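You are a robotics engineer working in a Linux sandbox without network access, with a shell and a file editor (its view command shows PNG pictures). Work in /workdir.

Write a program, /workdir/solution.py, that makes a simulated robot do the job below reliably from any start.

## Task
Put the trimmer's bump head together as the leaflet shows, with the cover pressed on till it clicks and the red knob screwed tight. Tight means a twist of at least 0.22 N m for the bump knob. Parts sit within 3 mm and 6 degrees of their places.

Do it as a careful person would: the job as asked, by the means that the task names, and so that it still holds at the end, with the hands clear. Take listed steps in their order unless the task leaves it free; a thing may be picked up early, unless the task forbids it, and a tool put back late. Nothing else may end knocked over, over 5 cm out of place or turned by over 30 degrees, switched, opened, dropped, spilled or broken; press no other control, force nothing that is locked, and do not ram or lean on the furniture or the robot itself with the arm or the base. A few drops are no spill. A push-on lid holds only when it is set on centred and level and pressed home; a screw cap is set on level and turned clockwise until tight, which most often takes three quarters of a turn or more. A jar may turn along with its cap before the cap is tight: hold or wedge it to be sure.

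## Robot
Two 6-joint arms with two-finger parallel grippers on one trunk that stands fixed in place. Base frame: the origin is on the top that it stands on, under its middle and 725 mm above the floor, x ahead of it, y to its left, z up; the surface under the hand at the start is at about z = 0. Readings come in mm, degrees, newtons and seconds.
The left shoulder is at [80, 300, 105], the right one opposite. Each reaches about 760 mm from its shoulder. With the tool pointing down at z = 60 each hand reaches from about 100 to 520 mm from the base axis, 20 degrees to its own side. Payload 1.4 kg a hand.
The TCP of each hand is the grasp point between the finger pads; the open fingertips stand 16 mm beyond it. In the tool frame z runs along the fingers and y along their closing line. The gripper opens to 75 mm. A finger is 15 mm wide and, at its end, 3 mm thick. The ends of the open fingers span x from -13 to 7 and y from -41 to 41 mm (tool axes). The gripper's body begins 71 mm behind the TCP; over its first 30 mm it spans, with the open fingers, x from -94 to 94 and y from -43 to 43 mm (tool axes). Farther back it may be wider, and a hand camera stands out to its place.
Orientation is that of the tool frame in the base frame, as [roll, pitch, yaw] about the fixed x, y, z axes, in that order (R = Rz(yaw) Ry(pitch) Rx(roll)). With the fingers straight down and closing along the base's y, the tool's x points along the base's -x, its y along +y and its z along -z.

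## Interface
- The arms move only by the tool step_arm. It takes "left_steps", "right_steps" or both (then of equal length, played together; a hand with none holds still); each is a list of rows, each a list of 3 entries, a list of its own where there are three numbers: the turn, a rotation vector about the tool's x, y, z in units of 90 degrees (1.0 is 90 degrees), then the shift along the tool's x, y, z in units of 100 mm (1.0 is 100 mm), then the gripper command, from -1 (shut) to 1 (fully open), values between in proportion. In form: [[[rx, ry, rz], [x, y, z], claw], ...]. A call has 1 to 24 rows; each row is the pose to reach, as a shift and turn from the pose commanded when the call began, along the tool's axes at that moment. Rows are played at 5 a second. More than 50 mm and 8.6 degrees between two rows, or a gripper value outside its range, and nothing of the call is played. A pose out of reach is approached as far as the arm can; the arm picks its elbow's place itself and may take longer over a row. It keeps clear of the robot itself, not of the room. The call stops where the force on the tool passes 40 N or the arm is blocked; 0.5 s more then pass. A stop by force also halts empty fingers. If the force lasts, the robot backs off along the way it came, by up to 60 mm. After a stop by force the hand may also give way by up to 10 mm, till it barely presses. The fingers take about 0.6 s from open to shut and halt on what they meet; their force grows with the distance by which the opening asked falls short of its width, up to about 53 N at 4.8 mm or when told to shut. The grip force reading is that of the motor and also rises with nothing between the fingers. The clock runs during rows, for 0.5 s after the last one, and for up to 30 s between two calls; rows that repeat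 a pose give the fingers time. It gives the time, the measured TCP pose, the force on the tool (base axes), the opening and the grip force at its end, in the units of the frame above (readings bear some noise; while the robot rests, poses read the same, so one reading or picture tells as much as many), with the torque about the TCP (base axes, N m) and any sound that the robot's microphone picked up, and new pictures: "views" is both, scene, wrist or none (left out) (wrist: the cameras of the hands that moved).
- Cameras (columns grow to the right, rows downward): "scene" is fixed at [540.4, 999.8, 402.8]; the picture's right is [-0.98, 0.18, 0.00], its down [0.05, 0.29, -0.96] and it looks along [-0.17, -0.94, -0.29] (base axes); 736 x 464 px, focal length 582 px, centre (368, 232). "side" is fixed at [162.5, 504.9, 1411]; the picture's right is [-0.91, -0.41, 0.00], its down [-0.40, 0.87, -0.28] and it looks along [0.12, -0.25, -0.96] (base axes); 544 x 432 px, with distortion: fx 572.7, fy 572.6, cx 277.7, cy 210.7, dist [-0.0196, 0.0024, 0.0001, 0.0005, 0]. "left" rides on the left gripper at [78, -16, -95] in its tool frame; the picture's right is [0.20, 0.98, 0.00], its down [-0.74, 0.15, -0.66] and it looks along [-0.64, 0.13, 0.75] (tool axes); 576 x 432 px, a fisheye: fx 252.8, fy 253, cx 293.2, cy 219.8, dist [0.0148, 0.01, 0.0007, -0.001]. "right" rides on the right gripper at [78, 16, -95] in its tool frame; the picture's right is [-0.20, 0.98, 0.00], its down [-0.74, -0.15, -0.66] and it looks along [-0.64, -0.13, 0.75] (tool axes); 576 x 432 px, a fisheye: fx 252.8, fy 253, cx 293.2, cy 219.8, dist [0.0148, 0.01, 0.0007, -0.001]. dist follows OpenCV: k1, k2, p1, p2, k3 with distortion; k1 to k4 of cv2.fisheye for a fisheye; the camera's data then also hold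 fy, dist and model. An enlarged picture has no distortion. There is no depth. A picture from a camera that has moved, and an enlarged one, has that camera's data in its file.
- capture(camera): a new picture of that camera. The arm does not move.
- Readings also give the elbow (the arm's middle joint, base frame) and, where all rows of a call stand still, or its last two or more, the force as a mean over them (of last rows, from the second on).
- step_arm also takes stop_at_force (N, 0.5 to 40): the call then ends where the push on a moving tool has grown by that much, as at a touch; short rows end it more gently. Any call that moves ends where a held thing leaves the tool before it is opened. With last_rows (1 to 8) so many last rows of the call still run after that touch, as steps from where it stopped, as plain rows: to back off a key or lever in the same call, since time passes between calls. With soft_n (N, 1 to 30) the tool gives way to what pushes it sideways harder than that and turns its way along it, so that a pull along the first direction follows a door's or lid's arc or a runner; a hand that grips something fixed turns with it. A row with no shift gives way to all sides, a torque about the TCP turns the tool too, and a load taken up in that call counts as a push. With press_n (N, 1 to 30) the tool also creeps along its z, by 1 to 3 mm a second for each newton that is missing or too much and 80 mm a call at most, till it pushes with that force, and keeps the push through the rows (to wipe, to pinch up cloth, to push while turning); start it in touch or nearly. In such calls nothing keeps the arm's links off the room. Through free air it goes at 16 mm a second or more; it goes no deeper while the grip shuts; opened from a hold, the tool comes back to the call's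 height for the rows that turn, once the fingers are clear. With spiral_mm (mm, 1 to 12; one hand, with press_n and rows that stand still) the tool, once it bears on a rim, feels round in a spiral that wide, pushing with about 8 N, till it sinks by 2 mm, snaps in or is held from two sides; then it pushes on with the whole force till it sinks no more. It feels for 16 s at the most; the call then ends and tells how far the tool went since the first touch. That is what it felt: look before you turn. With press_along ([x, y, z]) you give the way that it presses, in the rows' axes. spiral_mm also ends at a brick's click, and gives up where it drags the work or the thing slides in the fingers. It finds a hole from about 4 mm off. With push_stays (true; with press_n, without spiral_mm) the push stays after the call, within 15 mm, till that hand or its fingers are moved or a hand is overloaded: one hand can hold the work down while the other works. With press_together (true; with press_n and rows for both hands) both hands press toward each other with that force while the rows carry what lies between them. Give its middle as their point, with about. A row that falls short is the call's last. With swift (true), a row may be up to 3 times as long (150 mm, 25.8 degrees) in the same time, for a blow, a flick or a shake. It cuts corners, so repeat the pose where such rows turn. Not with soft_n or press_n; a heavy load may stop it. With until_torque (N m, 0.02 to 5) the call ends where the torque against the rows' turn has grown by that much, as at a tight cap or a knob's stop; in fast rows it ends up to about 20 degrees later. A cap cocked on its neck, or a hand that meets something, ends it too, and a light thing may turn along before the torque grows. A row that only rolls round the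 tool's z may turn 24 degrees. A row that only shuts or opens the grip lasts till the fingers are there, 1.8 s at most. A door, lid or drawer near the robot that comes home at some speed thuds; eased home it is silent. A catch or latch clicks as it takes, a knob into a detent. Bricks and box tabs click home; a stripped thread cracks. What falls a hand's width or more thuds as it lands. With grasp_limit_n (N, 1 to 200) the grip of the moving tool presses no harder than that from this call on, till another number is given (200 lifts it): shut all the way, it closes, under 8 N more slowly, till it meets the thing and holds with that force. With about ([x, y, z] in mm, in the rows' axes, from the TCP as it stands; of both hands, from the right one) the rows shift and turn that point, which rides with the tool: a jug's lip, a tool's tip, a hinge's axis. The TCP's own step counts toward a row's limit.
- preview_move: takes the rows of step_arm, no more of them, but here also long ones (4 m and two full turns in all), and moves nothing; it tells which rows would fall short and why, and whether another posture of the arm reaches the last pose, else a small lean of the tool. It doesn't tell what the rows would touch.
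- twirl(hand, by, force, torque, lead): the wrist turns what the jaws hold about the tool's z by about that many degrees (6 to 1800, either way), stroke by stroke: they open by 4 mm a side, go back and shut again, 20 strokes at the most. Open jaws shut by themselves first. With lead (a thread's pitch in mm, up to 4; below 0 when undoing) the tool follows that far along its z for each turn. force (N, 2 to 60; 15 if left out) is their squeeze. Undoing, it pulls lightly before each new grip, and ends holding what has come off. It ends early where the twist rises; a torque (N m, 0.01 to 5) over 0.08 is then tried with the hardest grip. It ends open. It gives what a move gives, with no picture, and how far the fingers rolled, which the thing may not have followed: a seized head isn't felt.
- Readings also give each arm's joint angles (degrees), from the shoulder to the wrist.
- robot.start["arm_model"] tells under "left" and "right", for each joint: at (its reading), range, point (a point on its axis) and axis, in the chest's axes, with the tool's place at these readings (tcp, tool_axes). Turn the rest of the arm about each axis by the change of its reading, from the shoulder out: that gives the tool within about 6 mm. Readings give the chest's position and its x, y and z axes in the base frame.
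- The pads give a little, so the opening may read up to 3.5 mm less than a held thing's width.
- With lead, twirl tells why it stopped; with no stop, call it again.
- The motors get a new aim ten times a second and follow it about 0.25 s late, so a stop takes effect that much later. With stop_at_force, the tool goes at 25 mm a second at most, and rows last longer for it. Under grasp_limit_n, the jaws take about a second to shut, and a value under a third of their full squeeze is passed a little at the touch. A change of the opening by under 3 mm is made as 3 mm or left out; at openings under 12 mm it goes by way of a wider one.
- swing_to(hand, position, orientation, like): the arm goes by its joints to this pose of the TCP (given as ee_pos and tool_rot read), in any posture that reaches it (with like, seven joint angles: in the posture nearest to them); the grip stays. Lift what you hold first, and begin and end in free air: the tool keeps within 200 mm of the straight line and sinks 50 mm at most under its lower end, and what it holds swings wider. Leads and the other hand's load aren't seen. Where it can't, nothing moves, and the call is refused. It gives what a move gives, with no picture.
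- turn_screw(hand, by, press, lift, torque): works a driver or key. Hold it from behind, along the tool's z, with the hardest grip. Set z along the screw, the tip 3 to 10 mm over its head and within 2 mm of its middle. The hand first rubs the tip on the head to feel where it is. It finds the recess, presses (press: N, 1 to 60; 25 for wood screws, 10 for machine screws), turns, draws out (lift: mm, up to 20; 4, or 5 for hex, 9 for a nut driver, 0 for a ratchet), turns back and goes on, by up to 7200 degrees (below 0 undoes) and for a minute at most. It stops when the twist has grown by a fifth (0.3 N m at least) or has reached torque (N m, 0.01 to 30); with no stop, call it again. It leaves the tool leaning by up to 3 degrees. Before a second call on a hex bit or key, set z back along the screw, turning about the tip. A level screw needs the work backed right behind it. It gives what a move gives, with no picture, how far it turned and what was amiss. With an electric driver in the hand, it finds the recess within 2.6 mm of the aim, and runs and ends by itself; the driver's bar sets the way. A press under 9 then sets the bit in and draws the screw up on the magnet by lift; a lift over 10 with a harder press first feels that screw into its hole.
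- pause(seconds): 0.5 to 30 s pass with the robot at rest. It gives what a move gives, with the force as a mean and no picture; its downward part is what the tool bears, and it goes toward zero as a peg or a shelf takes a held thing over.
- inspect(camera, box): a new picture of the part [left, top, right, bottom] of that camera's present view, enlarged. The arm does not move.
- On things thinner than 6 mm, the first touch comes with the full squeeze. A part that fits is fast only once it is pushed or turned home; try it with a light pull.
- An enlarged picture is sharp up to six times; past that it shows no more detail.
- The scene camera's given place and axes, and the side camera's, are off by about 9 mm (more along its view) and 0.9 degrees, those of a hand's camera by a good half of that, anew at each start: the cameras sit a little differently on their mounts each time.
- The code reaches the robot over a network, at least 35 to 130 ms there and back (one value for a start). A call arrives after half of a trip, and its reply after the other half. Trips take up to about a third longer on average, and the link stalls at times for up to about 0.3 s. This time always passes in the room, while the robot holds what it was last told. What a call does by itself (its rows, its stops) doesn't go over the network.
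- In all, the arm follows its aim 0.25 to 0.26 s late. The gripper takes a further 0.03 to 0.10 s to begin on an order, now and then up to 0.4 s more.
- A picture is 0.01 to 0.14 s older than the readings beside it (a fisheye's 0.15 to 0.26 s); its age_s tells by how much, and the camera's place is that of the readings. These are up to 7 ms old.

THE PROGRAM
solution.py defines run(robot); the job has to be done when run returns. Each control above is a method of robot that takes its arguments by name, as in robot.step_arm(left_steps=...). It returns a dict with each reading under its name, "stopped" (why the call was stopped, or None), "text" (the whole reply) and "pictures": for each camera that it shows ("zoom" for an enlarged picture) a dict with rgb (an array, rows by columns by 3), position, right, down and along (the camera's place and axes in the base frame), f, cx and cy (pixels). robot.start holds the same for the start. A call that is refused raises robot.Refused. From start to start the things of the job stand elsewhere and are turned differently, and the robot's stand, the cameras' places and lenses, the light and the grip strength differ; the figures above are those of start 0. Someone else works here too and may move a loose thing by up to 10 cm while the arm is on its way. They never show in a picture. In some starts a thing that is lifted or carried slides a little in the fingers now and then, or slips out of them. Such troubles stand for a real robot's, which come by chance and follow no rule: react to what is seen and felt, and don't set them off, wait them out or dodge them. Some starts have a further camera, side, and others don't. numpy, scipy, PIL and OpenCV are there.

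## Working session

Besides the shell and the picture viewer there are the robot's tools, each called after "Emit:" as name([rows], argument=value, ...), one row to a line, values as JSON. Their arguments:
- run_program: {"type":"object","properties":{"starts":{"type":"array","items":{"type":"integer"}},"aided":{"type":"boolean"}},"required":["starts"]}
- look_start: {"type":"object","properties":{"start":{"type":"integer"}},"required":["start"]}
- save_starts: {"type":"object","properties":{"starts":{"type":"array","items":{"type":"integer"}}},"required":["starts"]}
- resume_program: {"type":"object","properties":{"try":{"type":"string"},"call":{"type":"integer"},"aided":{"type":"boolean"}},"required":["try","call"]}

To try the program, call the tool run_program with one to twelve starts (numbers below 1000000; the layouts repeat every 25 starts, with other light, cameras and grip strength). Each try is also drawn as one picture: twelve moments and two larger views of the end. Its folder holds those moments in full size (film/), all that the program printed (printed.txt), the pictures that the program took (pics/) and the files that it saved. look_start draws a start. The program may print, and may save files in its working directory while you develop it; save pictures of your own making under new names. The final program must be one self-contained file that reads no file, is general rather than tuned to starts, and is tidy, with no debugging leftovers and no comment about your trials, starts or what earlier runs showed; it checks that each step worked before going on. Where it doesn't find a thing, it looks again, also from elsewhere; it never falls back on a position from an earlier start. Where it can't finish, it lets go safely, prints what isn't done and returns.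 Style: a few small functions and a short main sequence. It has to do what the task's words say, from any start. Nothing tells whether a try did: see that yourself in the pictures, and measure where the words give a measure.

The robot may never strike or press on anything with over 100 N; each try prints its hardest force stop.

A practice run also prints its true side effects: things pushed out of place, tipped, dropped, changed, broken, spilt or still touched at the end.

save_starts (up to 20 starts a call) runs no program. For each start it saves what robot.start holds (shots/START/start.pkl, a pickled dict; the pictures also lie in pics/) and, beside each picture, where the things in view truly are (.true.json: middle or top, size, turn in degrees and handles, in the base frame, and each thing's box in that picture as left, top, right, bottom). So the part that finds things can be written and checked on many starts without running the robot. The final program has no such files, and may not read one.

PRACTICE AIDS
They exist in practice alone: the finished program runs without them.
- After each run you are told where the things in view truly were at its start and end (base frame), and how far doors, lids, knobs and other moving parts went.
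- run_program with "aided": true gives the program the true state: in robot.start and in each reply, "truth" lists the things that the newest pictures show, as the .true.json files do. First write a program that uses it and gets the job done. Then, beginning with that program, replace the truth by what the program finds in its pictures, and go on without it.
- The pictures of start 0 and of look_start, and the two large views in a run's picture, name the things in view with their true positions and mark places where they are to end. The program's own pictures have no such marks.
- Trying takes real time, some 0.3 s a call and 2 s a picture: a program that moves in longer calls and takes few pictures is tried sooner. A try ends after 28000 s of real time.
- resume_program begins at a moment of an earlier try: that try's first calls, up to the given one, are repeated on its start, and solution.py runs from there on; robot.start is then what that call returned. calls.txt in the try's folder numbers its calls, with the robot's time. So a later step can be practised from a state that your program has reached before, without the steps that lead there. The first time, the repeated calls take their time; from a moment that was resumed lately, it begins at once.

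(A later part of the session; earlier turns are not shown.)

```bash
cd /workdir && sed -n 400,800p solution.py
```

```text
                pull = rates.T @ (agreement * offsets) / noise ** 2 + stiffness @ gap(pose, prior)
                step = np.linalg.solve(information + stiffness, pull)
            pose = nudged(pose, step)
    whole = edges if others is None else visible_edges(picture, shape, pose, [(shape, pose)])
    return Fit(agreement.mean(), min(len(edges) / max(len(whole), 1), 1), pose, information)


def slid(picture, shape, pose, shift):
    """The pose moved in its level so that its image moves by shift."""
    point = carry(pose, shape.middle)
    goal, move = picture.project(point) + shift, np.zeros(6)
    for _ in range(4):
        here, *beside = picture.project(point + move[:3] + [(0, 0, 0), (1, 0, 0), (0, 1, 0)])
        move[:2] += np.linalg.lstsq((beside - here).T, goal - here, rcond=None)[0]
    return nudged(pose, move)


def search(picture, shape, poses, span, others, grain):
    """Slides the outline of each pose over the picture by up to span mm; the poses found, best first."""
    scale = picture.scale(carry(poses[0], shape.middle))
    stride = max(1, round(grain * scale))
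    gx, gy = (g[::stride, ::stride] for g in picture.slopes(0.6 * stride))
    pad = int(span * scale / stride) + 1
    layers = [np.pad(cv2.GaussianBlur(edge_strength(gx, gy, normal), (0, 0), 0.7), pad) for normal in DIRECTIONS]
    found = []
    for pose in poses:
        edges = visible_edges(picture, shape, pose, [(shape, pose), *others] if others is not None else [])
        pixels, normals = drawn(picture, edges, pose)
        cells = (pixels / stride + 0.5).astype(int).clip(0, np.array(gx.shape[1::-1]) - 1)
        total = np.zeros((2 * pad + 1, 2 * pad + 1), np.float32)
        for (u, v), index in zip(cells, direction_index(normals)):
            total += layers[index][v:v + 2 * pad + 1, u:u + 2 * pad + 1]
        shift = (np.array(np.unravel_index(total.argmax(), total.shape)[::-1]) - pad) * stride
        found.append((total.max() / max(len(edges), 30), slid(picture, shape, pose, shift)))
    return [pose for _, pose in sorted(found, key=lambda entry: -entry[0])]


def locate(picture, shape, guess, span, spread, others, yaws=(0,), heights=(0,), grain=0.8):
    """The best fit of the shape within span mm of the guess."""
    poses = [nudged(guess, np.array([0, 0, z, 0, 0, yaw])) for z in heights for yaw in yaws]
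    fits = [refine(picture, shape, pose, spread, others, 2.5 * grain)
            for pose in search(picture, shape, poses, span, others, grain)[:3]]
    return max(fits, key=lambda fit: fit.score * fit.share)


def sweep(picture, edges, places, slack=1):
    """How well the edges fit the picture, give or take slack pixels, at each place (x, y, yaw) on the table."""
    gx, gy = picture.slopes(0.7)
    window = np.ones((2 * slack + 1,) * 2)
    layers = np.array([cv2.GaussianBlur(cv2.dilate(edge_strength(gx, gy, normal), window), (0, 0), 0.8) for normal in DIRECTIONS])
    layers -= cv2.GaussianBlur(layers.mean(axis=0), (0, 0), 2 + slack)
    scores = []
    for batch in np.array_split(places, len(places) // 3000 + 1):
        axes = Rotation.from_euler("z", -batch[:, 2:]).as_matrix()
        points = edges[:, :3] @ axes + (batch * (1, 1, 0))[:, None]
        pixels = picture.project(points)
        along = picture.project(points + edges[:, 3:] @ axes) - pixels
        u, v = (pixels + 0.5).astype(int).clip(0, picture.size - 1).transpose(2, 0, 1)
        scores.append((layers[direction_index(along[..., ::-1] * (1, -1)), v, u] * picture.covers(pixels)).mean(axis=1))
    return np.concatenate(scores)


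def peaks(places, scores, apart, count):
    """The indices of the best places that lie this far apart."""
    found, scores = [], scores.copy()
    while len(found) < count and np.isfinite(scores).any():
        found.append(scores.argmax())
        scores[np.linalg.norm(places[:, :2] - places[found[-1], :2], axis=1) < apart] = -np.inf
    return found


# ------------------------------------------------------------------ one arm

JOINTS = [0, 1, 3, 4, 5, 6]
ROWS = 22  # to a call, so that it turns the hand by less than half a turn
HOME = (0, 190, 220, 20)


class Arm:
    """An arm's kinematics, calibration, moves and camera. Joint angles are as the motors read them."""

    def __init__(self, robot, side):
        self.robot, self.side = robot, side
        self.inward = -1 if side == "left" else 1
        model, chest = robot.start["arm_model"][side], np.array(robot.start["chest position"])
        self.zero = np.radians(model["at"])[JOINTS]
        self.low, self.high = np.radians(np.array(model["range"])[JOINTS] + (1.5, -1.5)).T
        self.low[2], self.low[4], self.high[4] = np.radians([40, 35, 145])  # elbow well bent, wrist untwisted
        self.points = np.array(model["point"])[JOINTS] + chest
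        self.axes = np.array(model["axis"])[JOINTS]
        self.axes /= np.linalg.norm(self.axes, axis=1)[:, None]
        self.base = self.points[0] * (1, 1, 0)
        self.tool = frame(model["tcp"] + chest, Rotation.from_matrix(np.array(model["tool_axes"]).T).as_matrix())
        self.error = np.zeros(12)  # six joint offsets, the camera's turn about the TCP, and a shift of the whole
        self.opening = 75.0
        self.load = None  # the part in the fingers
        self.note(robot.start)
        self.aim, self.home = self.joints.copy(), self.polar(*HOME)
        self.lens = robot.start["pictures"][side]
        self.mount = inv(self.hand()) @ Picture(self.lens).pose

    def chain(self, angles):
        """The tool's pose and each joint's place and direction at these true angles."""
        pose, places, axes = np.eye(4), [], []
        for point, axis, angle in zip(self.points, self.axes, angles - self.zero):
            places.append(pose[:3, :3] @ point + pose[:3, 3])
            axes.append(pose[:3, :3] @ axis)
            swing = turn(axis * angle)
            pose = pose @ frame(point - swing @ point, swing)
        return pose @ self.tool, np.array(places), np.array(axes)

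    def hand(self, joints=None):
        return frame(self.error[9:]) @ self.chain((self.joints if joints is None else joints) + self.error[:6])[0]

    def camera(self, joints, error):
        return frame(error[9:]) @ self.chain(joints + error[:6])[0] @ frame(axes=turn(error[6:9])) @ self.mount

    def unlikeliness(self, error):
        """The errors in units of their usual size. They turn the hand by degrees, but hardly shift it."""
        shift = error[9:] + self.chain(self.zero + error[:6])[0][:3, 3] - self.tool[:3, 3]
        return np.r_[error[:3] / 0.012, error[3:6] / 0.05, error[6:9] / 0.008, shift / 3]

    def solve(self, goal, angles, low=-np.inf, high=np.inf):
        """The true angles within the limits that come nearest to the goal, its place before its direction."""
        weights = np.array([1, 1, 1, 25, 25, 25])
        for _ in range(25):
            pose, places, axes = self.chain(angles)
            miss = gap(pose, goal) * weights
            rates = np.c_[np.cross(axes, pose[:3, 3] - places), axes].T * weights[:, None]
            step = np.linalg.solve(rates.T @ rates + np.eye(6), rates.T @ miss)
            rates *= ~((angles >= high) & (step > 0) | (angles <= low) & (step < 0))
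            step = np.linalg.solve(rates.T @ rates + np.eye(6), rates.T @ miss)
            angles = np.clip(angles + step / max(1, 2.5 * abs(step).max()), low, high)
            if abs(step).max() < 2e-4:
                break
        return angles

    def nearest(self, goal, seed=None):
        """The joint angles that bring the hand nearest to this pose."""
        if seed is None:
            offset = goal[:3, 3] - self.base
            bearing = np.arctan2(offset[1], offset[0])
            swivel, roll = self.inward * np.array([bearing, wrap(bearing - yaw_of(goal))])
            seed = np.clip([swivel, 0.4, 1.35, 1.1, np.pi / 2, roll], self.low, self.high)
        error = self.error[:6]
        return self.solve(frame(-self.error[9:]) @ goal, seed + error, self.low + error, self.high + error) - error

    def reach(self, goal, seed=None):
        """The joint angles for this pose, or None where it is out of reach."""
        joints = self.nearest(goal, seed)
        miss = abs(gap(self.hand(joints), goal))
        return joints if miss[:3].max() < 0.5 and miss[3:].max() < 0.004 else None

    def lifted(self, joints, height):
        """These joint angles with the hand raised to at least this height, leaning outward if it must."""
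        hand = self.hand(joints)
        side = np.cross(hand[:3, 3] - self.base, (0, 0, 1))
        poses = [nudged(raised(hand, max(height - hand[2, 3], 0)), np.r_[0, 0, 0, lean * side / np.linalg.norm(side)])
                 for lean in (0, 0.15, 0.3, 0.45, 0.6)]
        return self.nearest(next((pose for pose in poses if self.reach(pose, joints) is not None), poses[0]), joints)

    def polar(self, bearing, radius, z, tilt, roll=0):
        """Joint angles for a pose given round the arm's base, in degrees toward the other arm."""
        bearing, tilt, roll = np.radians([bearing * self.inward, tilt, roll * self.inward])
        return self.nearest(pointing(self.base + (radius * np.cos(bearing), radius * np.sin(bearing), z), bearing, tilt, roll))

    def balls(self, joints, opening, load=None):
        """Balls that fill the hand, its camera and load, and the forearm, in the base frame."""
        hand, places = self.hand(joints), self.chain(joints)[1]
        camera = np.c_[np.linspace(carry(self.mount, (0, 0, -11)), (0, 0, -118), 7), [20] + [9] * 6]
        balls = np.vstack([camera, hand_balls(opening), *([] if load is None else [load])])
        forearm = np.vstack([np.linspace(places[2], places[3], 6), places[4]])
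        return np.vstack([np.c_[carry(hand, balls[:, :3]), balls[:, 3]], np.c_[forearm, np.full(7, 42)]])

    def note(self, reply):
        self.reply, self.width = reply, reply[self.side + "_width"]
        axes = Rotation.from_euler("xyz", reply[self.side + "_tool_rot"], degrees=True).as_matrix()
        self.joints = self.solve(frame(reply[self.side + "_ee_pos"], axes), np.radians(reply[self.side + "_joint angles"])[JOINTS])

    def play(self, path, **options):
        """Commands these joint angles, one to a row; False where the robot stopped short."""
        path = [joints for a, b in zip([self.aim, *path], path) for joints in self.stages(a, b, 45, 0.14)]
        for leg in (path[first:first + ROWS] for first in range(0, len(path), ROWS)):
            back = inv(self.chain(self.aim)[0])
            moves = [back @ self.chain(joints)[0] for joints in leg]
            rows = [[list(rotvec(move) / (np.pi / 2)), list(move[:3, 3] / 100), self.opening / 37.5 - 1] for move in moves]
            self.note(self.robot.step_arm(**{self.side + "_steps": rows}, **options))
            halted = self.reply["stopped"] or any("out of reach" in key for key in self.reply)
            self.aim = self.joints.copy() if halted else leg[-1]
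            if self.load and self.width < self.load.width - 5:
                raise Failed(f"the {self.load.kind.name} has slipped out")
            if halted:
                return False
        return True

    def stages(self, start, goal, pace, angle=0.12):
        """Joint angles from start to goal that are at most pace mm and this angle apart at the hand."""
        trace = [self.hand(joints) for joints in np.linspace(start, goal, 7)]
        steps = np.array([gap(a, b) for a, b in zip(trace, trace[1:])])
        longest = max(np.linalg.norm(steps[:, :3], axis=1).max() / pace, np.linalg.norm(steps[:, 3:], axis=1).max() / angle)
        return list(np.linspace(start, goal, int(6 * longest) + 2)[1:])

    def straight(self, start, delta, pace):
        """Joint angles that nudge the hand from start along a straight line."""
        count = int(max(np.linalg.norm(delta[:3]) / pace, np.linalg.norm(delta[3:]) / 0.1)) + 1
        path, origin = [start], self.hand(start)
        for k in range(count):
            path.append(self.nearest(nudged(origin, delta * (k + 1) / count), path[-1]))
        return path[1:]

    def shift(self, delta, pace=8.0, **options):
        path = self.straight(self.aim, np.r_[delta, np.zeros(6 - len(delta))], pace)
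        return self.play(path + path[-1:], **options)

    def glide(self, goal, pace=8.0, **options):
        """Moves straight from where the hand is read to be, which takes up the joints' lag."""
        return self.shift(gap(self.hand(), goal), pace, **options)

    def lag(self):
        """The nudge from where the hand is to where it is told to be. In a touch, the push grows with it."""
        return gap(self.hand(), self.hand(self.aim))

    def relax(self):
        self.shift(gap(self.hand(self.aim), self.hand()))

    def grip(self, opening):
        self.opening = float(np.clip(opening, 0, 75))
        self.play([self.aim] * 3)

    def view(self, data=None, joints=None):
        """The picture as taken at these joint angles, or from where the camera now is."""
        joints = self.joints.copy() if joints is None else joints
        picture = Picture(data or self.lens, self.camera(joints, self.error))
        picture.joints, picture.hand = joints, (finger_shape(self.width + (2.5 if self.load else 0)), self.hand(joints))
        return picture

    def picture(self):
        return self.view(self.robot.capture(camera=self.side)["pictures"][self.side])

    def sees(self, point, margin=12):
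        view = self.view()
        return view.covers(view.project(point), margin)

    def close_up(self, point, radius):
        view = self.view()
        half = min(radius * view.scale(point), 200)
        middle = np.clip(view.project(point), 10, view.size - 10)
        box = np.r_[np.maximum(middle - half, 0), np.minimum(middle + half, view.size)]
        return self.view(self.robot.inspect(camera=self.side, box=[int(v) for v in box])["pictures"]["zoom"])

    def find_fingers(self):
        """Fits the open fingers to a close-up, in the camera's frame."""
        picture = self.close_up(carry(self.hand(), (0, 0, -5)), 60)
        picture.pose = np.eye(4)
        return locate(picture, finger_shape(self.width), inv(self.mount), 20, [8, 8, 8, 0.008, 0.008, 0.02], None,
                      (-0.02, 0, 0.02), np.arange(-20, 21, 2.5))


# ------------------------------------------------------------------ the scene: obstacles, routes and calibration

LOOKOUTS = [(10, 200, 220, 20), (55, 220, 230, 20), (35, 230, 270, 30, 100)]
TRAVEL_HEIGHT = 205


class Scene:
    """What is known of the table, and how the arms get about above it."""

    def __init__(self, robot):
        self.robot = robot
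        self.arms = [Arm(robot, side) for side in ("left", "right")]
        self.housing = self.leaflet = self.fence = None
        self.parts = [Part(kind) for kind in (EYELET, EYELET, SPRING, SPOOL, COVER, KNOB)]
        self.sightings = []
        self.berth = 0.0  # further room for the leaflet, whose place is only roughly known; below 0, less room for all things
        self.doubts = []  # places where a part seemed to be but couldn't be taken

    def solids(self, *without):
        fixed = [(HOUSING, self.housing), (LEAFLET, self.leaflet), (FENCE, self.fence), (MAST, np.eye(4))]
        fixed += [(FOOT, frame(arm.base)) for arm in self.arms]
        loose = [(part.kind.shape, part.pose) for part in self.parts if part not in without]
        return [(shape, pose) for shape, pose in fixed + loose if pose is not None]

    def clearance(self, arm, balls, *without):
        """How far the balls keep from all known things and from the other arm, which waits at its home."""
        other = self.arms[arm is self.arms[0]]
        theirs = other.balls(other.home, 75)[::3]
        between = np.linalg.norm(balls[:, None, :3] - theirs[:, :3], axis=2) - theirs[:, 3] - 18
        room = [shape.distance(carry(inv(pose), balls[:, :3])) - (self.berth if shape is LEAFLET else min(self.berth, 0))
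                for shape, pose in self.solids(*without)]
        return (union(between.min(axis=1), *room) - balls[:, 3]).min()

    def routes(self, arm, start, goal):
        """Ways from start to goal as lists of joint angles, the shortest first."""
        def drawn_in(joints):
            return np.r_[joints[0], arm.polar(0, 170, 230, 20)[1:]]

        if np.linalg.norm(gap(arm.hand(start), arm.hand(goal))[:2]) < 120:
            yield [start, goal]
        for height in (TRAVEL_HEIGHT, TRAVEL_HEIGHT + 50):
            first, last = arm.lifted(start, height), arm.lifted(goal, height)
            yield [start, first, last, goal]
            yield [start, first, drawn_in(first), drawn_in(last), last, goal]

    def travel(self, arm, goal):
        """Takes the arm to these joint angles by a route that keeps off everything."""
        load = arm.load.balls() if arm.load else None
        best, best_room = None, -np.inf
        for corners in self.routes(arm, arm.aim, goal):
            path = [joints for a, b in zip(corners, corners[1:]) for joints in arm.stages(a, b, 30)]
            balls = [arm.balls(joints, max(arm.opening, arm.width), load) for joints in [arm.aim, *path]]
            room = [min(self.clearance(arm, b), (b[:, 2] - b[:, 3]).min()) for b in balls]
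            at_ends = min(room[0], room[-1])
            if min(room) > best_room:
                best, best_room = path, min(room)
            if best_room >= min(20, at_ends - 3):
                break
        if best_room < min(4, at_ends - 10) or not arm.play(best + best[-1:]):
            raise Failed("the arm's way is blocked")

    def use(self, arm):
        """Makes room for this arm."""
        other = self.arms[arm is self.arms[0]]
        if abs(other.aim - other.home).max() > 0.1:
            self.travel(other, other.home)

    def calibrate(self):
        """Solves for the housing's pose and the arms' errors from all sightings of the housing."""
        def misfit(x):
            errors = x[3:].reshape(2, 12)
            misses = [weight @ gap(upright(x[0], x[1], 0, x[2]), arm.camera(joints, errors[self.arms.index(arm)]) @ seen)
                      for arm, joints, seen, weight in self.sightings]
            return np.concatenate([*misses, *(arm.unlikeliness(error) for arm, error in zip(self.arms, errors))])

        start = np.r_[self.housing[:2, 3], yaw_of(self.housing), self.arms[0].error, self.arms[1].error]
        x = least_squares(misfit, start, loss="soft_l1", x_scale=[1, 1, 0.005] + ([0.005] * 9 + [1] * 3) * 2, ftol=1e-4).x
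        self.housing = upright(x[0], x[1], 0, x[2])
        self.arms[0].error, self.arms[1].error = x[3:].reshape(2, 12)

    def add_sighting(self, arm, picture, fit):
        lever = np.eye(6)
        lever[:3, 3:] = np.cross(fit.pose[:3, 3] - arm.hand()[:3, 3], np.eye(3))
        noise = np.linalg.inv(fit.information + 1e-6 * np.eye(6)) + lever @ np.diag([1, 1, 1, 0.004, 0.004, 0.004]) ** 2 @ lever.T
        self.sightings.append((arm, picture.joints, inv(picture.pose) @ fit.pose, np.linalg.cholesky(np.linalg.inv(noise)).T))
        self.housing = fit.pose if self.housing is None else self.housing
        self.calibrate()

    def sight_housing(self, arm, guess=None):
        """Takes a close-up of the housing for the calibration; False if it isn't there."""
        pose = self.housing if guess is None else guess
        if not arm.sees(carry(pose, (0, 0, 60)), 25):
            return False
        rough = sum(sighting[0] is arm for sighting in self.sightings) < 2
        picture = arm.close_up(carry(pose, (0, 0, 50)), 130 if rough and guess is None else 100)
        fit = locate(picture, HOUSING, pose, 70 if rough else 25, [30, 30, 30, 0.1, 0.1, 0.1], [picture.hand],
                     (-0.07, 0, 0.07) if rough else (0,), range(-30, 31, 15) if rough else (-8, 0, 8), 1.5)
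        if fit.score > (0.33 if guess is None else 0.38):
            self.add_sighting(arm, picture, fit)
            return True
        return False

    def find_housing(self, arm, picture):
        places = np.mgrid[120:520:4, -400:400:4, 0:1].reshape(3, -1).T
        scores = sweep(picture, np.vstack([ring(42.9, 82, 32), ring(39, 82, 24)]), places)
        fits = [locate(picture, HOUSING, upright(*places[i]), 15, [30, 30, 20, 0.06, 0.06, 0.1], [picture.hand],
                       np.arange(18) * np.pi / 18, (-20, 0, 20), 1.5) for i in peaks(places, scores, 50, 4)]
        fits.sort(key=lambda fit: -fit.score)
        return any(self.sight_housing(arm, fit.pose) for fit in fits[:2] if fit.score > 0.27)

    def find_leaflet(self, pictures):
        offsets = np.mgrid[-440:440:14, -440:440:14, -0.7:0.71:0.1].reshape(3, -1).T
        places = offsets + np.c_[np.tile(self.housing[:2, 3], (len(offsets), 1)), np.arctan2(-offsets[:, 0], offsets[:, 1])]
        places = places[(abs(np.hypot(offsets[:, 0], offsets[:, 1]) - 330) < 110) & (places[:, 0] > 150)]
        scores = np.array([sweep(picture, LEAFLET.edges[::2], places, 3) for picture in pictures])
        best = scores.sum(axis=0).argmax()
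        guess = upright(*places[best, :2], 0, places[best, 2])
        self.leaflet = locate(pictures[scores[:, best].argmax()], LEAFLET, guess, 20, [20, 20, 2, 0.005, 0.005, 0.1], None,
                              (-0.05, 0, 0.05), grain=2.5).pose
        self.fence = self.housing @ upright(0, 0, 0, np.pi * ((inv(self.housing) @ self.leaflet)[1, 3] < 0))

    def wake(self, arm):
        """Draws the arm back from where it starts and finds its camera's place on the hand by where that sees the fingers."""
        offset = arm.hand()[:3, 3] - arm.base
        bearing = np.degrees(np.arctan2(offset[1], offset[0])) * arm.inward
        for place in ((bearing, np.hypot(*offset[:2]) - 10, max(offset[2], 160), 10), (bearing, *HOME[1:]), HOME):
            arm.play(arm.stages(arm.aim, arm.polar(*place), 30))
        fingers = arm.find_fingers()
        for place in LOOKOUTS:
            if fingers.score < 0.48:
                self.travel(arm, arm.polar(*place))
                fingers = max(fingers, arm.find_fingers(), key=lambda fit: fit.score)
        if fingers.score < 0.3:
            raise Failed("a hand's camera doesn't find the fingers")
        arm.mount = inv(fingers.pose)
        self.travel(arm, arm.home)

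    def survey(self):
        """Looks over the table with both hands, finds the housing and the leaflet and calibrates the arms on the housing."""
        views = []
        for arm in self.arms * 2:
            if sum(sighting[0] is arm for sighting in self.sightings) >= 2:
                continue
```

```bash
cd /workdir && sed -n 800,1150p solution.py
```

```text
                continue
            arm.opening = 0.0
            for place in LOOKOUTS:
                self.travel(arm, arm.polar(*place))
                views.append((arm, arm.picture()))
                if self.housing is None:
                    self.find_housing(arm, views[-1][1])
                else:
                    self.sight_housing(arm)
            if self.housing is not None:
                self.circle_housing(arm)
            self.travel(arm, arm.home)
        if self.housing is None:
            raise Failed("the housing wasn't found")
        for arm, picture in views:
            picture.pose = arm.camera(picture.joints, arm.error)
        self.find_leaflet([picture for _, picture in views[-6:]])
        for arm in self.arms:
            aside = (arm.polar(bearing, *HOME[1:]) for bearing in (-40, -20))
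            arm.home = next((joints for joints in aside if self.clearance(arm, arm.balls(joints, 75)) > 45), arm.home)

    def circle_housing(self, arm):
        offset = self.housing[:3, 3] - arm.base
        bearing, distance = np.degrees(np.arctan2(offset[1], offset[0])) * arm.inward, np.hypot(*offset[:2])
        arm.opening = 75.0
        for nearer, z, tilt, roll in ((130, 170, 0, 0), (40, 175, 15, 60), (40, 175, 15, -60)):
            self.travel(arm, arm.polar(bearing, np.clip(distance - nearer, 130, 330), z, tilt, roll))
            self.sight_housing(arm)


# ------------------------------------------------------------------ finding the loose parts

def in_view(scene, picture, points):
    """Which points the picture shows from near by and from well above."""
    eye = picture.pose[:3, 3]
    rays = points - eye
    distance = np.linalg.norm(rays, axis=1)
    seen = picture.covers(picture.project(points), 20) & (distance < 560) & (-rays[:, 2] > 0.55 * distance)
    past_fingers = eye + 170 * rays[seen] / distance[seen, None]
    seen[seen] = ~(hidden(past_fingers, eye, [picture.hand], np.arange(0, 130, 5.0))
                   | hidden(points[seen], eye, scene.solids(), np.r_[0:40:5, 40:330:15.0]))
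    return seen


def table_points(scene, step):
    points = np.mgrid[-100:760:step, -640:640:step, 12:13].reshape(3, -1).T.astype(float)
    near = np.linalg.norm(points - scene.housing[:3, 3], axis=1) < 540
    return points[near & (FENCE.distance(carry(inv(scene.fence), points)) > 40)]


def busy_spots(scene, picture):
    """Places on the table where edges of all directions meet, as they don't on bare wood."""
    gx, gy = picture.slopes(0.7)
    xx, xy, yy = (cv2.GaussianBlur((a * b).sum(axis=2), (0, 0), 2.5) for a, b in ((gx, gx), (gx, gy), (gy, gy)))
    corners = np.sqrt(np.maximum((xx + yy) / 2 - np.hypot((xx - yy) / 2, xy), 0))
    points = table_points(scene, 3)
    u, v = (picture.project(points) + 0.5).astype(int).clip(0, picture.size - 1).T
    crest = (corners > 0.03) & (corners > 0.9 * cv2.dilate(corners, np.ones((7, 7))))
    points, strength = points[crest[v, u]], corners[v, u][crest[v, u]]
    seen = in_view(scene, picture, points)
    points, strength = points[seen], strength[seen]
    return [points[i] for i in peaks(points, strength, 25, 12)]


def lookouts(scene):
    """Safe places from which a hand can look at the table, as (arm, joint angles)."""
    places = [(bearing, radius, z, tilt, roll) for bearing in range(-65, 140, 25)
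              for radius, z, tilt, roll in ((170, 190, 0, 0), (290, 200, 12, 0), (260, 250, 25, 95), (260, 250, 25, -95))]
    options = [(arm, arm.polar(*place)) for arm in scene.arms for place in places]
    return [(arm, joints) for arm, joints in options if scene.clearance(arm, arm.balls(joints, 0)) > 30]


def all_yaws(kind):
    period = 2 * np.pi / kind.symmetry
    return np.linspace(-period / 2, period / 2, round(period / 0.2618), endpoint=False) if kind.symmetry != ROUND else (0,)


def recognise(scene, picture, part, spot):
    """Takes the part to stand near this spot if the close-up clearly shows it there."""
    kind, others = part.kind, [picture.hand, *scene.solids()]
    fit = locate(picture, kind.shape, upright(*spot[:2], 0), 18, [10, 10, 4, 0.01, 0.01, 0.15], others, all_yaws(kind), grain=0.7)
    body = carry(fit.pose, ring(0.6 * kind.radius, 8, 8)[:, :3])
    free = union(*(shape.distance(carry(inv(pose), body)) for shape, pose in others)).min() > -2
    free &= all(np.linalg.norm(gap(fit.pose, other.pose)[:3]) > 21 for other in scene.parts if other.pose is not None)
    red, green, _ = np.median(sample(picture.rgb, picture.project(carry(fit.pose, ring(8, 23, 12)[None, :, :3])))[0], axis=0)
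    doubt = 0.05 * sum(np.linalg.norm(gap(fit.pose, pose)[:3]) < 15 for pose in scene.doubts)
    clear = fit.score * min(1.25 * fit.share, 1) - doubt > {SPRING: 0.22, EYELET: 0.34}.get(kind, 0.28)
    if clear and free and fit.share > 0.65 and (red > 1.6 * green or kind is not KNOB):
        part.pose = upright(*fit.pose[:2, 3], 0, yaw_of(fit.pose))


def look_for_parts(scene, arm):
    """Picks out likely spots in the hand camera's view and takes a close-up of each."""
    def missing():
        return [part for part in scene.parts if part.pose is None]

    picture = arm.picture()
    for part in sorted((part for part in missing() if part.kind.sketch is not None), key=lambda part: -part.kind.radius):
        points = table_points(scene, 3)
        points = points[in_view(scene, picture, points)]
        scores = sweep(picture, part.kind.sketch, points * (1, 1, 0))
        for i in peaks(points, scores, 30, 3):
            if part.pose is None and scores[i] > 0.25:
                recognise(scene, arm.close_up(points[i], part.kind.radius + 30), part, points[i])
    for spot in busy_spots(scene, picture):
        small = {part.kind: part for part in missing()[::-1] if part.kind.sketch is None}
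        if small and in_view(scene, picture, spot[None])[0]:
            close_up = arm.close_up(spot, 50)
            for part in small.values():
                recognise(scene, close_up, part, spot)


def find_parts(scene, near):
    """Looks for the parts whose place isn't known, each time from where most of the unsearched table shows."""
    points, options = table_points(scene, 25), lookouts(scene)
    worth = np.exp(-np.linalg.norm(points - near[:3, 3], axis=1) / 150)
    shown = np.array([in_view(scene, arm.view(joints=joints), points) for arm, joints in options])
    for _ in range(24):
        if all(part.pose is not None for part in scene.parts):
            return
        best = (shown @ worth).argmax()
        arm, joints = options[best]
        worth[shown[best]] *= 0.12
        shown[best] = False
        scene.use(arm)
        arm.opening = 0.0
        with suppress(Failed):
            scene.travel(arm, joints)
        look_for_parts(scene, arm)


# ------------------------------------------------------------------ choosing how to take and set down a part

TILTS = np.radians([6, 12, 0, 18, 24, 30, 37, 44, 51])
FINGER_ROOM = 9.0
HOVER = 6.0


@dataclass
class Grasp:
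    arm: Arm
    tool: np.ndarray  # the tool's pose in the part's frame
    width: float
    rise: float  # how far the hand must rise for the fingertips to clear the part
    short: float  # how far above its seat the part must be let go

    @property
    def wide(self):
        return min(self.width + 2 * FINGER_ROOM, 75)


@dataclass
class Move:
    grasp: Grasp
    start: np.ndarray
    goal: np.ndarray
    final: bool  # False where the part is only brought to a handier spot


def grasps(scene, kind, tilts):
    """All ways to hold a part, the handiest first."""
    for tilt in tilts:
        for heading, width, tip, short in kind.grips:
            tool = pointing((0, 0, 0), heading, tilt)
            place = -carry(tool, (1.5, 0, 14))
            place[2] = tip - carry(tool, (7, 0, 16))[2]
            for arm in sorted(scene.arms, key=lambda arm: np.linalg.norm(arm.base - scene.housing[:3, 3])):
                yield Grasp(arm, frame(place) @ tool, width, kind.height - tip, short)


def off_bearing(arm, tool):
    """How far the tool is turned from pointing away from the arm's base."""
    offset = tool[:3, 3] - arm.base
    return wrap(yaw_of(tool) - np.arctan2(offset[1], offset[0]))


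def elbow_room(scene, part, arm, tool, rise, opening):
    """How clear the hand keeps of other things at this pose and on its way up; below 0 if it touches or is out of reach."""
    high = arm.reach(raised(tool, rise))
    low = None if high is None else arm.reach(raised(tool, -5), high)
    if low is None:
        return -1
    balls = np.vstack([arm.balls(low + (high - low) * (5 + up) / (5 + rise), opening) for up in (0, rise / 2)])
    return scene.clearance(arm, balls, part) if (balls[:, 2] - balls[:, 3]).min() > 1 else -1


def stance(scene, part, pose, grasp, rise, opening):
    """Of the turns of pose that look alike, the one that suits the hand best; None if none does."""
    options = [pose @ upright(0, 0, 0, yaw) for yaw in np.arange(part.kind.symmetry) * 2 * np.pi / part.kind.symmetry]
    best, best_room = None, 0.0
    for off, index in sorted((abs(off_bearing(grasp.arm, option @ grasp.tool)), i) for i, option in enumerate(options)):
        if off > 1.9 or best_room > 8:
            break
        room = elbow_room(scene, part, grasp.arm, options[index] @ grasp.tool, rise, opening)
        if room > best_room:
            best, best_room = options[index], room
    return best


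def table_stance(scene, part, pose, grasp):
    return stance(scene, part, pose, grasp, grasp.rise + 12, grasp.wide)


def swing(scene, part, arm, pose, held):
    """The range of turns about its axis through which the hand can take the knob."""
    def limit(step):
        angle = 0.0
        while abs(angle) < 1.6:
            tool = pose @ upright(0, 0, 0, angle + step) @ inv(held)
            if elbow_room(scene, part, arm, tool, 10, 57) < 2:
                break
            angle += step
        return angle
    return limit(-0.15), limit(0.15)


def seats(scene, part):
    """Where the part may go, in the base frame."""
    places = [scene.housing @ upright(x, 0, part.kind.seat) for x in ((39.9, -39.9) if part.kind is EYELET else (0,))]
    taken = [other.pose for other in scene.parts if other.home and other.kind is part.kind]
    return [place for place in places if all(np.linalg.norm(gap(place, pose)[:3]) > 20 for pose in taken)]


def fittings(scene, part):
    """The grasps with which the part can be put in, each with the part's final pose."""
    kind = part.kind
    for grasp in grasps(scene, kind, TILTS[:5]):
        for seat in seats(scene, part):
            rise = kind.entry + HOVER + 8 - kind.seat - grasp.short
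            goal = stance(scene, part, raised(seat, grasp.short), grasp, rise, grasp.width + 5)
            if goal is not None and (kind is not KNOB or np.ptp(swing(scene, part, grasp.arm, goal, inv(grasp.tool))) > 1.9):
                yield grasp, raised(goal, -grasp.short)


def free_spots(scene, part, near):
    """Free places on the table, first those between the housing and the pose near."""
    spots = np.mgrid[100:500:30, -390:400:30, 10:11].reshape(3, -1).T
    room = union(*(shape.distance(carry(inv(pose), spots)) for shape, pose in scene.solids(part))) - part.kind.radius
    to_housing, to_near = (np.linalg.norm(spots - pose[:3, 3], axis=1) for pose in (scene.housing, near))
    order = np.argsort(2 * to_housing + to_near - 2 * np.minimum(room, 50))
    return [spots[i, :2] for i in order if room[i] > 20 and to_housing[i] < 300][:60]


def detour(scene, part, grasp, start, endings):
    """A move with this grasp to a spot from which one of the endings can take the part; None if there is none."""
    for spot in free_spots(scene, part, part.pose):
        for ending in endings:
            for twist in (0, 0.6, -0.6):
                pose = upright(*spot, 0)
                pose = pose @ upright(0, 0, 0, twist - off_bearing(ending.arm, pose @ ending.tool))
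                if elbow_room(scene, part, ending.arm, pose @ ending.tool, 40, 75) > 12:
                    goal = table_stance(scene, part, pose, grasp)
                    if goal is not None:
                        return Move(grasp, start, goal, False)
    return None


def moves(scene, part):
    """The ways to put the part in, the best first; then ways to bring it to where that can be done."""
    endings = []
    for grasp, goal in fittings(scene, part):
        endings.append(grasp)
        start = table_stance(scene, part, part.pose, grasp)
        if start is not None:
            yield Move(grasp, start, goal, True)
    for grasp in grasps(scene, part.kind, TILTS):
        start = table_stance(scene, part, part.pose, grasp)
        move = None if start is None else detour(scene, part, grasp, start, endings[:3])
        if move:
            yield move


def plan(scene, part, passes):
    """The best move after passing over so many."""
    for scene.berth in (14, 7, 0, -3):
        options = list(islice(moves(scene, part), passes + 1))
        if options:
            return options[passes % len(options)]
    raise Failed(f"the {part.kind.name} can't be reached")


# ------------------------------------------------------------------ taking and setting down

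def in_sight(scene, arm, part, pose, joints):
    """Whether the hand's camera has a clear line to the part at this pose."""
    ray = np.linspace(carry(pose, part.kind.shape.middle), arm.camera(joints, arm.error)[:3, 3], 50)[10:]
    return all(shape.distance(carry(inv(place), ray)).min() > 4 for shape, place in scene.solids(part))


def inspect_part(scene, arm, part, span, yaws=(0,)):
    """Finds a part that stands within span mm of its last known place, unless that place is hidden."""
    if not in_sight(scene, arm, part, part.pose, arm.joints):
        return
    kind, spread = part.kind, [10, 10, 2.5, 0.008, 0.008, 0.1]
    picture = arm.close_up(carry(part.pose, kind.shape.middle), kind.radius + span + 8)
    for heights in ((-3, 0, 3), (-9, -6, 6, 9)):
        fit = locate(picture, kind.shape, part.pose, span, spread, [picture.hand, *scene.solids(part)], yaws, heights, 0.5)
        if fit.score > 0.2:
            part.pose = upright(*fit.pose[:3, 3], yaw_of(fit.pose))
            return
    scene.doubts.append(part.pose)
    raise Failed(f"the {kind.name} isn't where it was")


def inspect_held(arm, picture, others=()):
    """Finds how the part lies in the fingers. A picture tells distance poorly, so that is kept unless the part has slid."""
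    part, hand, middle = arm.load, arm.hand(), arm.load.kind.shape.middle
    known = hand @ part.held
    fit = locate(picture, part.kind.shape, known, 7, [3, 3, 3, 0.02, 0.02, 0.03], [picture.hand, *others], grain=0.5)
    if fit.score < 0.18:
        raise Failed(f"the {part.kind.name} has slid in the fingers")
    ray, moved = carry(known, middle) - picture.pose[:3, 3], carry(fit.pose, middle) - carry(known, middle)
    deeper = ray * (moved @ ray) / (ray @ ray)
    pose = frame(-deeper) @ fit.pose if np.linalg.norm(moved - deeper) < 2 else fit.pose
    part.held = inv(hand) @ pose
    return pose


def approach(scene, part, passes):
    """Plans a move and brings the open hand over the part; plans anew if a close look finds the part elsewhere."""
    for _ in range(4):
        move = plan(scene, part, passes)
        arm, part.pose = move.grasp.arm, move.start
        scene.use(arm)
        arm.opening = move.grasp.wide
        above = [arm.nearest(raised(part.pose @ move.grasp.tool, move.grasp.rise + z)) for z in range(35, 136, 25)]
        scene.travel(arm, next((joints for joints in above if in_sight(scene, arm, part, raised(part.pose, -6), joints)), above[-1]))
        inspect_part(scene, arm, part, 25, all_yaws(part.kind))
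        if elbow_room(scene, part, arm, part.pose @ move.grasp.tool, move.grasp.rise + 6, move.grasp.wide) > 0:
            return move
    raise Failed(f"the hand finds no room at the {part.kind.name}")


def pick(scene, part, grasp):
    arm = grasp.arm
    for span, height in ((8, grasp.rise + 6), (5, 0)):
        arm.glide(raised(part.pose @ grasp.tool, height))
        inspect_part(scene, arm, part, span)
    arm.glide(part.pose @ grasp.tool)
    arm.grip(0)
    if abs(arm.width - grasp.width + 1.5) > 4:
        scene.doubts.append(part.pose)
        raise Failed(f"the fingers missed the {part.kind.name}")
    arm.load, part.held, part.width, part.pose = part, inv(arm.hand()) @ part.pose, arm.width, None
    part.held[1, 3] = 0
    arm.shift((0, 0, 25))
    pose = arm.hand() @ part.held
    if in_sight(scene, arm, part, pose, arm.joints):
        inspect_held(arm, arm.close_up(carry(pose, part.kind.shape.middle), part.kind.radius + 16))
```

```bash
cd /workdir && sed -n 1150,1503p solution.py
```

```text
def let_go(arm, rise):
    arm.relax()
    part, arm.load = arm.load, None
    part.pose = arm.hand() @ part.held
    arm.grip(arm.width + 6)
    arm.shift((0, 0, rise))


def set_down(scene, arm, pose):
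    """Stands the held part on the table."""
    part = arm.load
    scene.travel(arm, arm.nearest(raised(pose, 25) @ inv(part.held)))
    arm.glide(raised(pose, 6) @ inv(part.held))
    free = arm.lag()[2]
    for _ in range(6):
        if arm.lag()[2] > free - 3:
            arm.shift((0, 0, -5), 3)
    let_go(arm, part.kind.height + 10)
    part.pose = upright(*part.pose[:2, 3], 0, yaw_of(part.pose))


# ------------------------------------------------------------------ putting parts in

PITCH = 1.25
THREAD = 2 * np.pi * KNOB.sinks / PITCH  # how far the knob turns till it is down
TIGHT = 0.55  # N m as read: the twist asked for, and the wrist's friction with room to spare


@dataclass
class Sight:
    """What one close-up shows: the housing, and in its frame the held part, the hand and the camera."""
    housing: np.ndarray
    part: np.ndarray
    hand: np.ndarray
    eye: np.ndarray

    def nudge(self, start, goal):
        """The hand's nudge in the base frame that takes a pose riding with it from start to goal."""
        return gap(self.housing @ self.hand, self.housing @ goal @ inv(start) @ self.hand)


def stand_on(arm, sight, ledge):
    """Takes the held part to stand at the height of this ledge, which tells its distance from the camera."""
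    ray = carry(sight.part, arm.load.kind.shape.middle) - sight.eye
    sight.part = frame(ray * (ledge - sight.part[2, 3]) / ray[2]) @ sight.part
    arm.load.held = inv(sight.hand) @ sight.part


def inspect_housing(scene, picture, part, pose):
    """The housing's pose in a close-up that also shows this part at this pose."""
    others = [picture.hand, (part.kind.shape, pose), *scene.solids(part)]
    shape, others = (CLOSED, others[:2]) if part.kind is KNOB else (HOUSING, others)
    for span, heights in ((10, (0,)), (6, (-5, -2.5, 2.5, 5))):
        fit = locate(picture, shape, scene.housing, span, [4, 4, 3, 0.005, 0.005, 0.01], others, heights=heights, grain=0.6)
        if fit.score > 0.2:
            return fit.pose
    raise Failed("the housing isn't seen")


def inspect_both(scene, arm):
    part = arm.load
    middle = (carry(arm.hand(), part.held[:3, 3]) + carry(scene.housing, (0, 0, 70))) / 2
    picture = arm.close_up(middle, 70 if part.kind is EYELET else 90)
    pose = inspect_held(arm, picture, scene.solids())
    housing = inspect_housing(scene, picture, part, pose)
    return Sight(housing, inv(housing) @ pose, inv(housing) @ arm.hand(), carry(inv(housing), picture.pose[:3, 3]))


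def aligned(kind, seat, pose):
    """The pose straight above the seat and level with this pose."""
    return upright(*seat[:2, 3], pose[2, 3], yaw_of(pose if kind.symmetry == ROUND else seat))


def hover(scene, arm, seat):
    """Carries the held part to just above its entry and trims its place by what the camera sees."""
    kind = arm.load.kind
    above = kind.entry + HOVER
    scene.travel(arm, arm.nearest(scene.housing @ raised(seat, above + 8 - seat[2, 3]) @ inv(arm.load.held)))
    for _ in range(2):
        sight = inspect_both(scene, arm)
        arm.shift(sight.nudge(sight.part, raised(aligned(kind, seat, sight.part), above - sight.part[2, 3])))


def peck(arm, delta, height):
    """Nudges the hand by way of a point height mm above its goal. It always comes in from one side, so the joints' play repeats."""
    start = arm.hand(arm.aim)
    goal = nudged(start, delta)
    side = np.cross((0, 0, 1), goal[:3, 3] - arm.base)
    poses = [raised(start, z) for z in np.linspace(0, goal[2, 3] + height - start[2, 3], 4)[1:]]
    poses += [frame(side * mm / np.linalg.norm(side)) @ raised(goal, height) for mm in (5, 6, 2, 0)]
    poses += [raised(goal, z) for z in np.linspace(height, 0, int(height / 2.5) + 2)[1:]]
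    arm.play([arm.nearest(pose, arm.aim) for pose in [*poses, goal]])


def dither(count):
    """The next offset of a slowly widening search."""
    return np.sqrt(count) * np.array([0.35 * np.cos(2.4 * count), 0.35 * np.sin(2.4 * count), 0, 0, 0, 0.01 * np.sin(1.7 * count)])


def rub(arm):
    """Circles the hand twice round its aim, so that a part which it presses down lightly slides about."""
    offsets = [7 * min(turns, 1) * turn((0, 0, 2 * np.pi * turns))[0] for turns in np.linspace(0.1, 2, 20)]
    arm.play([arm.nearest(frame(offset) @ arm.hand(arm.aim), arm.aim) for offset in offsets] + [arm.aim] * 2)


def feel_rim(scene, arm, seat, lower):
    """Stands the eyelet on the rim outside its slot, to learn exactly how it lies in the fingers."""
    peck(arm, np.r_[scene.housing[:3, :3] @ seat[:3, 3] * (0.1, 0.1, 0) - (0, 0, lower), 0, 0, 0], 14)
    sight, shape = inspect_both(scene, arm), EYELET.shape
    if arm.lag()[2] < -4:
        stand_on(arm, sight, EYELET.entry)
    picture = arm.close_up(carry(sight.housing @ sight.part, shape.middle), 26)
    others = [picture.hand, (HOUSING, sight.housing)]
    fit = refine(picture, shape, sight.housing @ sight.part, [2, 2, 0.02, 0.01, 0.01, 0.02], others, 1)
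    return sight, inv(arm.hand()) @ fit.pose


def enter_slot(scene, arm, seat, short):
    """Sets the eyelet on its slot and rubs it about till it sinks in, then lowers it as far as the fingers may go."""
    entry = raised(seat, EYELET.entry - EYELET.seat)
    sight, held = feel_rim(scene, arm, seat, HOVER + 7)
    for _ in range(14):
        miss = gap(entry, sight.hand @ held)
        if miss[2] < -3.5 and np.linalg.norm(miss[:2]) < 3:
            return arm.shift((0, 0, min(EYELET.seat + short - EYELET.entry - miss[2], 0)), 3)
        peck(arm, sight.nudge(sight.hand @ held, entry) * (0.8, 0.8, 1, 0, 0, 0.8) - (0, 0, 5 + arm.lag()[2], 0, 0, 0), 12)
        rub(arm)
        sight = inspect_both(scene, arm)
        felt, seen = (carry(pose, (0, 0, 8)) - sight.eye for pose in (sight.hand @ held, sight.part))
        if np.linalg.norm(np.cross(felt, seen)) > 1.2 * np.linalg.norm(seen):
            sight, held = feel_rim(scene, arm, seat, 3)
    raise Failed("an eyelet doesn't go into its slot")


def slide_on(scene, arm, seat):
    """Lowers the held part down the shaft to its seat. Where it catches, it is lifted a little and tried again."""
    kind, catches, free = arm.load.kind, 0, min(arm.lag()[2], 1)
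    while catches < 16:
        sight, borne = inspect_both(scene, arm), arm.lag()[2] < free - 5
        for ledge in kind.ledges:
            if borne and abs(sight.part[2, 3] - ledge) < 7:
                stand_on(arm, sight, ledge)
        above, trim = sight.part[2, 3] - seat[2, 3], sight.nudge(sight.part, aligned(kind, seat, sight.part))
        if above < (2.5 if borne else -5):
            return
        if borne:
            arm.relax()
            peck(arm, trim + dither(catches) - (0, 0, 9, 0, 0, 0), 15)
            catches += 1
        else:
            arm.shift(0.5 * trim - (0, 0, np.clip(above + 7, 4, 13), 0, 0, 0), 3)
            catches += 0.25
    raise Failed(f"the {kind.name} doesn't go down to its seat")


def press_home(arm):
    """Pushes the cover down harder and harder till it is heard to snap in."""
    for _ in range(14):
        moved = arm.shift((0, 0, -6), 2.5)
        if any(word in str(arm.reply.get("heard")) for word in ("snap", "click")):
            return
        if not moved:
            break
    raise Failed("the cover doesn't click")


class Screwing:
    """Turns the held knob about its own axis in strokes, taking a new grip for each."""

    def __init__(self, scene, arm):
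        self.arm, self.knob = arm, arm.load
        pose = arm.hand() @ self.knob.held
        self.low, self.high = swing(scene, self.knob, arm, pose, self.knob.held)
        self.centre, self.grip = pose[:3, 3], arm.hand()
        self.angle = self.turned = 0.0  # of the hand, anticlockwise; of the knob, clockwise

    def roll(self, angle, press, pace=0.1, **options):
        def tool(at):
            depth = min(self.turned * PITCH / (2 * np.pi), KNOB.sinks) + press
            return upright(*self.centre - (0, 0, depth), at) @ frame(-self.centre) @ self.grip

        path = [self.arm.aim]
        for at in np.linspace(self.angle, angle, int(abs(angle - self.angle) / pace) + 2)[1:]:
            path.append(self.arm.nearest(tool(at), path[-1]))
        done = self.arm.play(path[1:] + path[-1:], **options)
        reached = angle if done else angle + wrap(gap(tool(angle), self.arm.hand())[5])
        self.turned += (self.angle - reached) * (self.arm.load is not None)
        self.angle = reached
        return done

    def regrip(self, angle):
        self.roll(self.angle, 0)
        self.arm.load = None
        self.arm.grip(self.knob.width + 16)
        self.roll(angle, 0, 0.13)
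        self.arm.load = self.knob
        self.arm.grip(0)

    def is_tight(self):
        """Winds the wrist up in small steps to see whether the knob bears the twist."""
        for _ in range(8):
            self.roll(self.angle - 0.05, 0)
            if -self.arm.hand()[:3, 2] @ self.arm.reply[self.arm.side + "_ft_torque"] > TIGHT:
                return True
        return False

    def tighten(self):
        while self.turned < 1.7 * THREAD:
            done = self.roll(self.low, 5 if self.turned < 6 else 2, until_torque=0.3)
            if not done:
                if self.angle < self.low + 0.45:
                    self.regrip(0)
                if self.is_tight():
                    return True
            if self.angle < self.low + 0.2:
                self.regrip(self.high)
        return False

    def undo(self):
        while self.turned > -2:
            self.regrip(self.low)
            self.roll(self.high, 0)


def screw_tight(scene, arm):
    screwing = Screwing(scene, arm)
    if not screwing.tighten() or screwing.turned < 0.7 * THREAD:
        screwing.undo()
        raise Failed("the knob doesn't screw down tight")


def look_at_seat(scene, arm, part, seat):
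    """Looks for the part on or above its seat and notes its pose; True if it is all the way down."""
    kind, seat = part.kind, raised(seat, -part.kind.sinks)
    picture = arm.close_up(carry(scene.housing, (0, 0, 75)), 85)
    housing = inspect_housing(scene, picture, part, scene.housing @ seat)
    others = [picture.hand, (HOUSING, housing), *scene.solids(part)[1:]]
    if kind is EYELET:
        picture = arm.close_up(carry(housing @ seat, (0, 0, 14)), 36)
    fits = [refine(picture, kind.shape, housing @ raised(seat, z), [0.3, 0.3, 3, 0.02, 0.02, 0.02], others, 1.5)
            for z in np.arange(0, kind.entry - seat[2, 3] + 1, 2)]
    fit = max(fits, key=lambda fit: fit.score * min(fit.share + 0.3, 1))
    miss = gap(seat, inv(housing) @ fit.pose)
    part.pose = scene.housing @ raised(seat, miss[2]) if fit.score > 0.22 else None
    return part.pose is not None and abs(miss[2]) < {SPRING: 8, KNOB: 4.5}.get(kind, 3) and np.linalg.norm(miss[3:5]) < 0.09


def put_in(scene, part, move):
    arm, kind, seat = move.grasp.arm, part.kind, inv(scene.housing) @ move.goal
    hover(scene, arm, seat)
    if kind is EYELET:
        enter_slot(scene, arm, seat, move.grasp.short)
    else:
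        slide_on(scene, arm, seat)
    if kind is COVER:
        press_home(arm)
    if kind is KNOB:
        screw_tight(scene, arm)
    let_go(arm, max(kind.entry - kind.seat + 5, 30))
    for _ in range(2):
        if look_at_seat(scene, arm, part, seat):
            part.home = True
            return
        arm.shift((0, 0, 15))
    raise Failed(f"the {kind.name} doesn't sit in its place")


# ------------------------------------------------------------------ the job

def clear_hands(scene):
    """Stands anything still held on the table and lifts the open hands away from the work."""
    for arm in scene.arms:
        part = arm.load
        if part and arm.width > part.width - 5:
            arm.relax()
            arm.shift((0, 0, max(140 - (arm.hand() @ part.held)[2, 3], 0)))
            set_down(scene, arm, next(resting_places(scene, arm)))
        arm.load = None
        if arm.hand()[2, 3] < 140:
            arm.grip(arm.width + 6)
            arm.glide(raised(arm.hand(), 150 - arm.hand()[2, 3]))


def resting_places(scene, arm):
    part = arm.load
    for spot in free_spots(scene, part, arm.hand()):
        pose = upright(*spot, 0)
        pose = pose @ upright(0, 0, 0, -off_bearing(arm, pose @ inv(part.held)))
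        if elbow_room(scene, part, arm, raised(pose, 10) @ inv(part.held), 30, arm.width + 10) > 8:
            yield pose
    raise Failed("there is no room to put the part down")


def find_again(scene, part, near):
    """Finds a lost part, on the housing if it was lost there. One that only has to lie in its place may be home."""
    if np.linalg.norm(gap(near, scene.housing)[:2]) < 90:
        for seat in seats(scene, part):
            for grasp, goal in islice((way for way in fittings(scene, part) if np.allclose(way[1][:3, 3], seat[:3, 3])), 1):
                scene.use(grasp.arm)
                scene.travel(grasp.arm, grasp.arm.nearest(raised(goal @ grasp.tool, 155 - (goal @ grasp.tool)[2, 3])))
                part.home = look_at_seat(scene, grasp.arm, part, inv(scene.housing) @ goal) and not part.kind.sinks
                if part.pose is not None:
                    return
    find_parts(scene, near)
    if part.pose is None:
        scene.doubts.clear()
        find_parts(scene, near)


def install(scene, part):
    """Puts one part in, by way of a handier spot if need be. After a mishap it finds the part again and starts over."""
    mishaps, near = 0, scene.housing
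    for _ in range(10):
        try:
            if part.pose is None:
                find_again(scene, part, near)
            if part.home or part.pose is None:
                break
            near = part.pose
            move = approach(scene, part, mishaps // 2)
            pick(scene, part, move.grasp)
            if move.final:
                put_in(scene, part, move)
            else:
                set_down(scene, move.grasp.arm, move.goal)
        except (Failed, scene.robot.Refused) as mishap:
            print(f"Trying again: {mishap}.")
            mishaps += 1
            near = next((arm.hand() for arm in scene.arms if arm.load), near if part.pose is None else part.pose)
            part.pose = None
            clear_hands(scene)
    if not part.home:
        raise Failed(f"the {part.kind.name} couldn't be put in")


def run(robot):
    scene = Scene(robot)
    try:
        for arm in scene.arms:
            scene.wake(arm)
        scene.survey()
        find_parts(scene, scene.housing)
        for part in scene.parts:
            install(scene, part)
        print("The bump head is assembled.")
    except (Failed, robot.Refused) as trouble:
        print(f"Stopped: {trouble}. Not done:", ", ".join(part.kind.name for part in scene.parts if not part.home))
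    try:
        clear_hands(scene)
        for arm in scene.arms:
            scene.travel(arm, arm.home)
    except (Failed, robot.Refused) as trouble:
        print(f"The hands couldn't be drawn back: {trouble}.")
```

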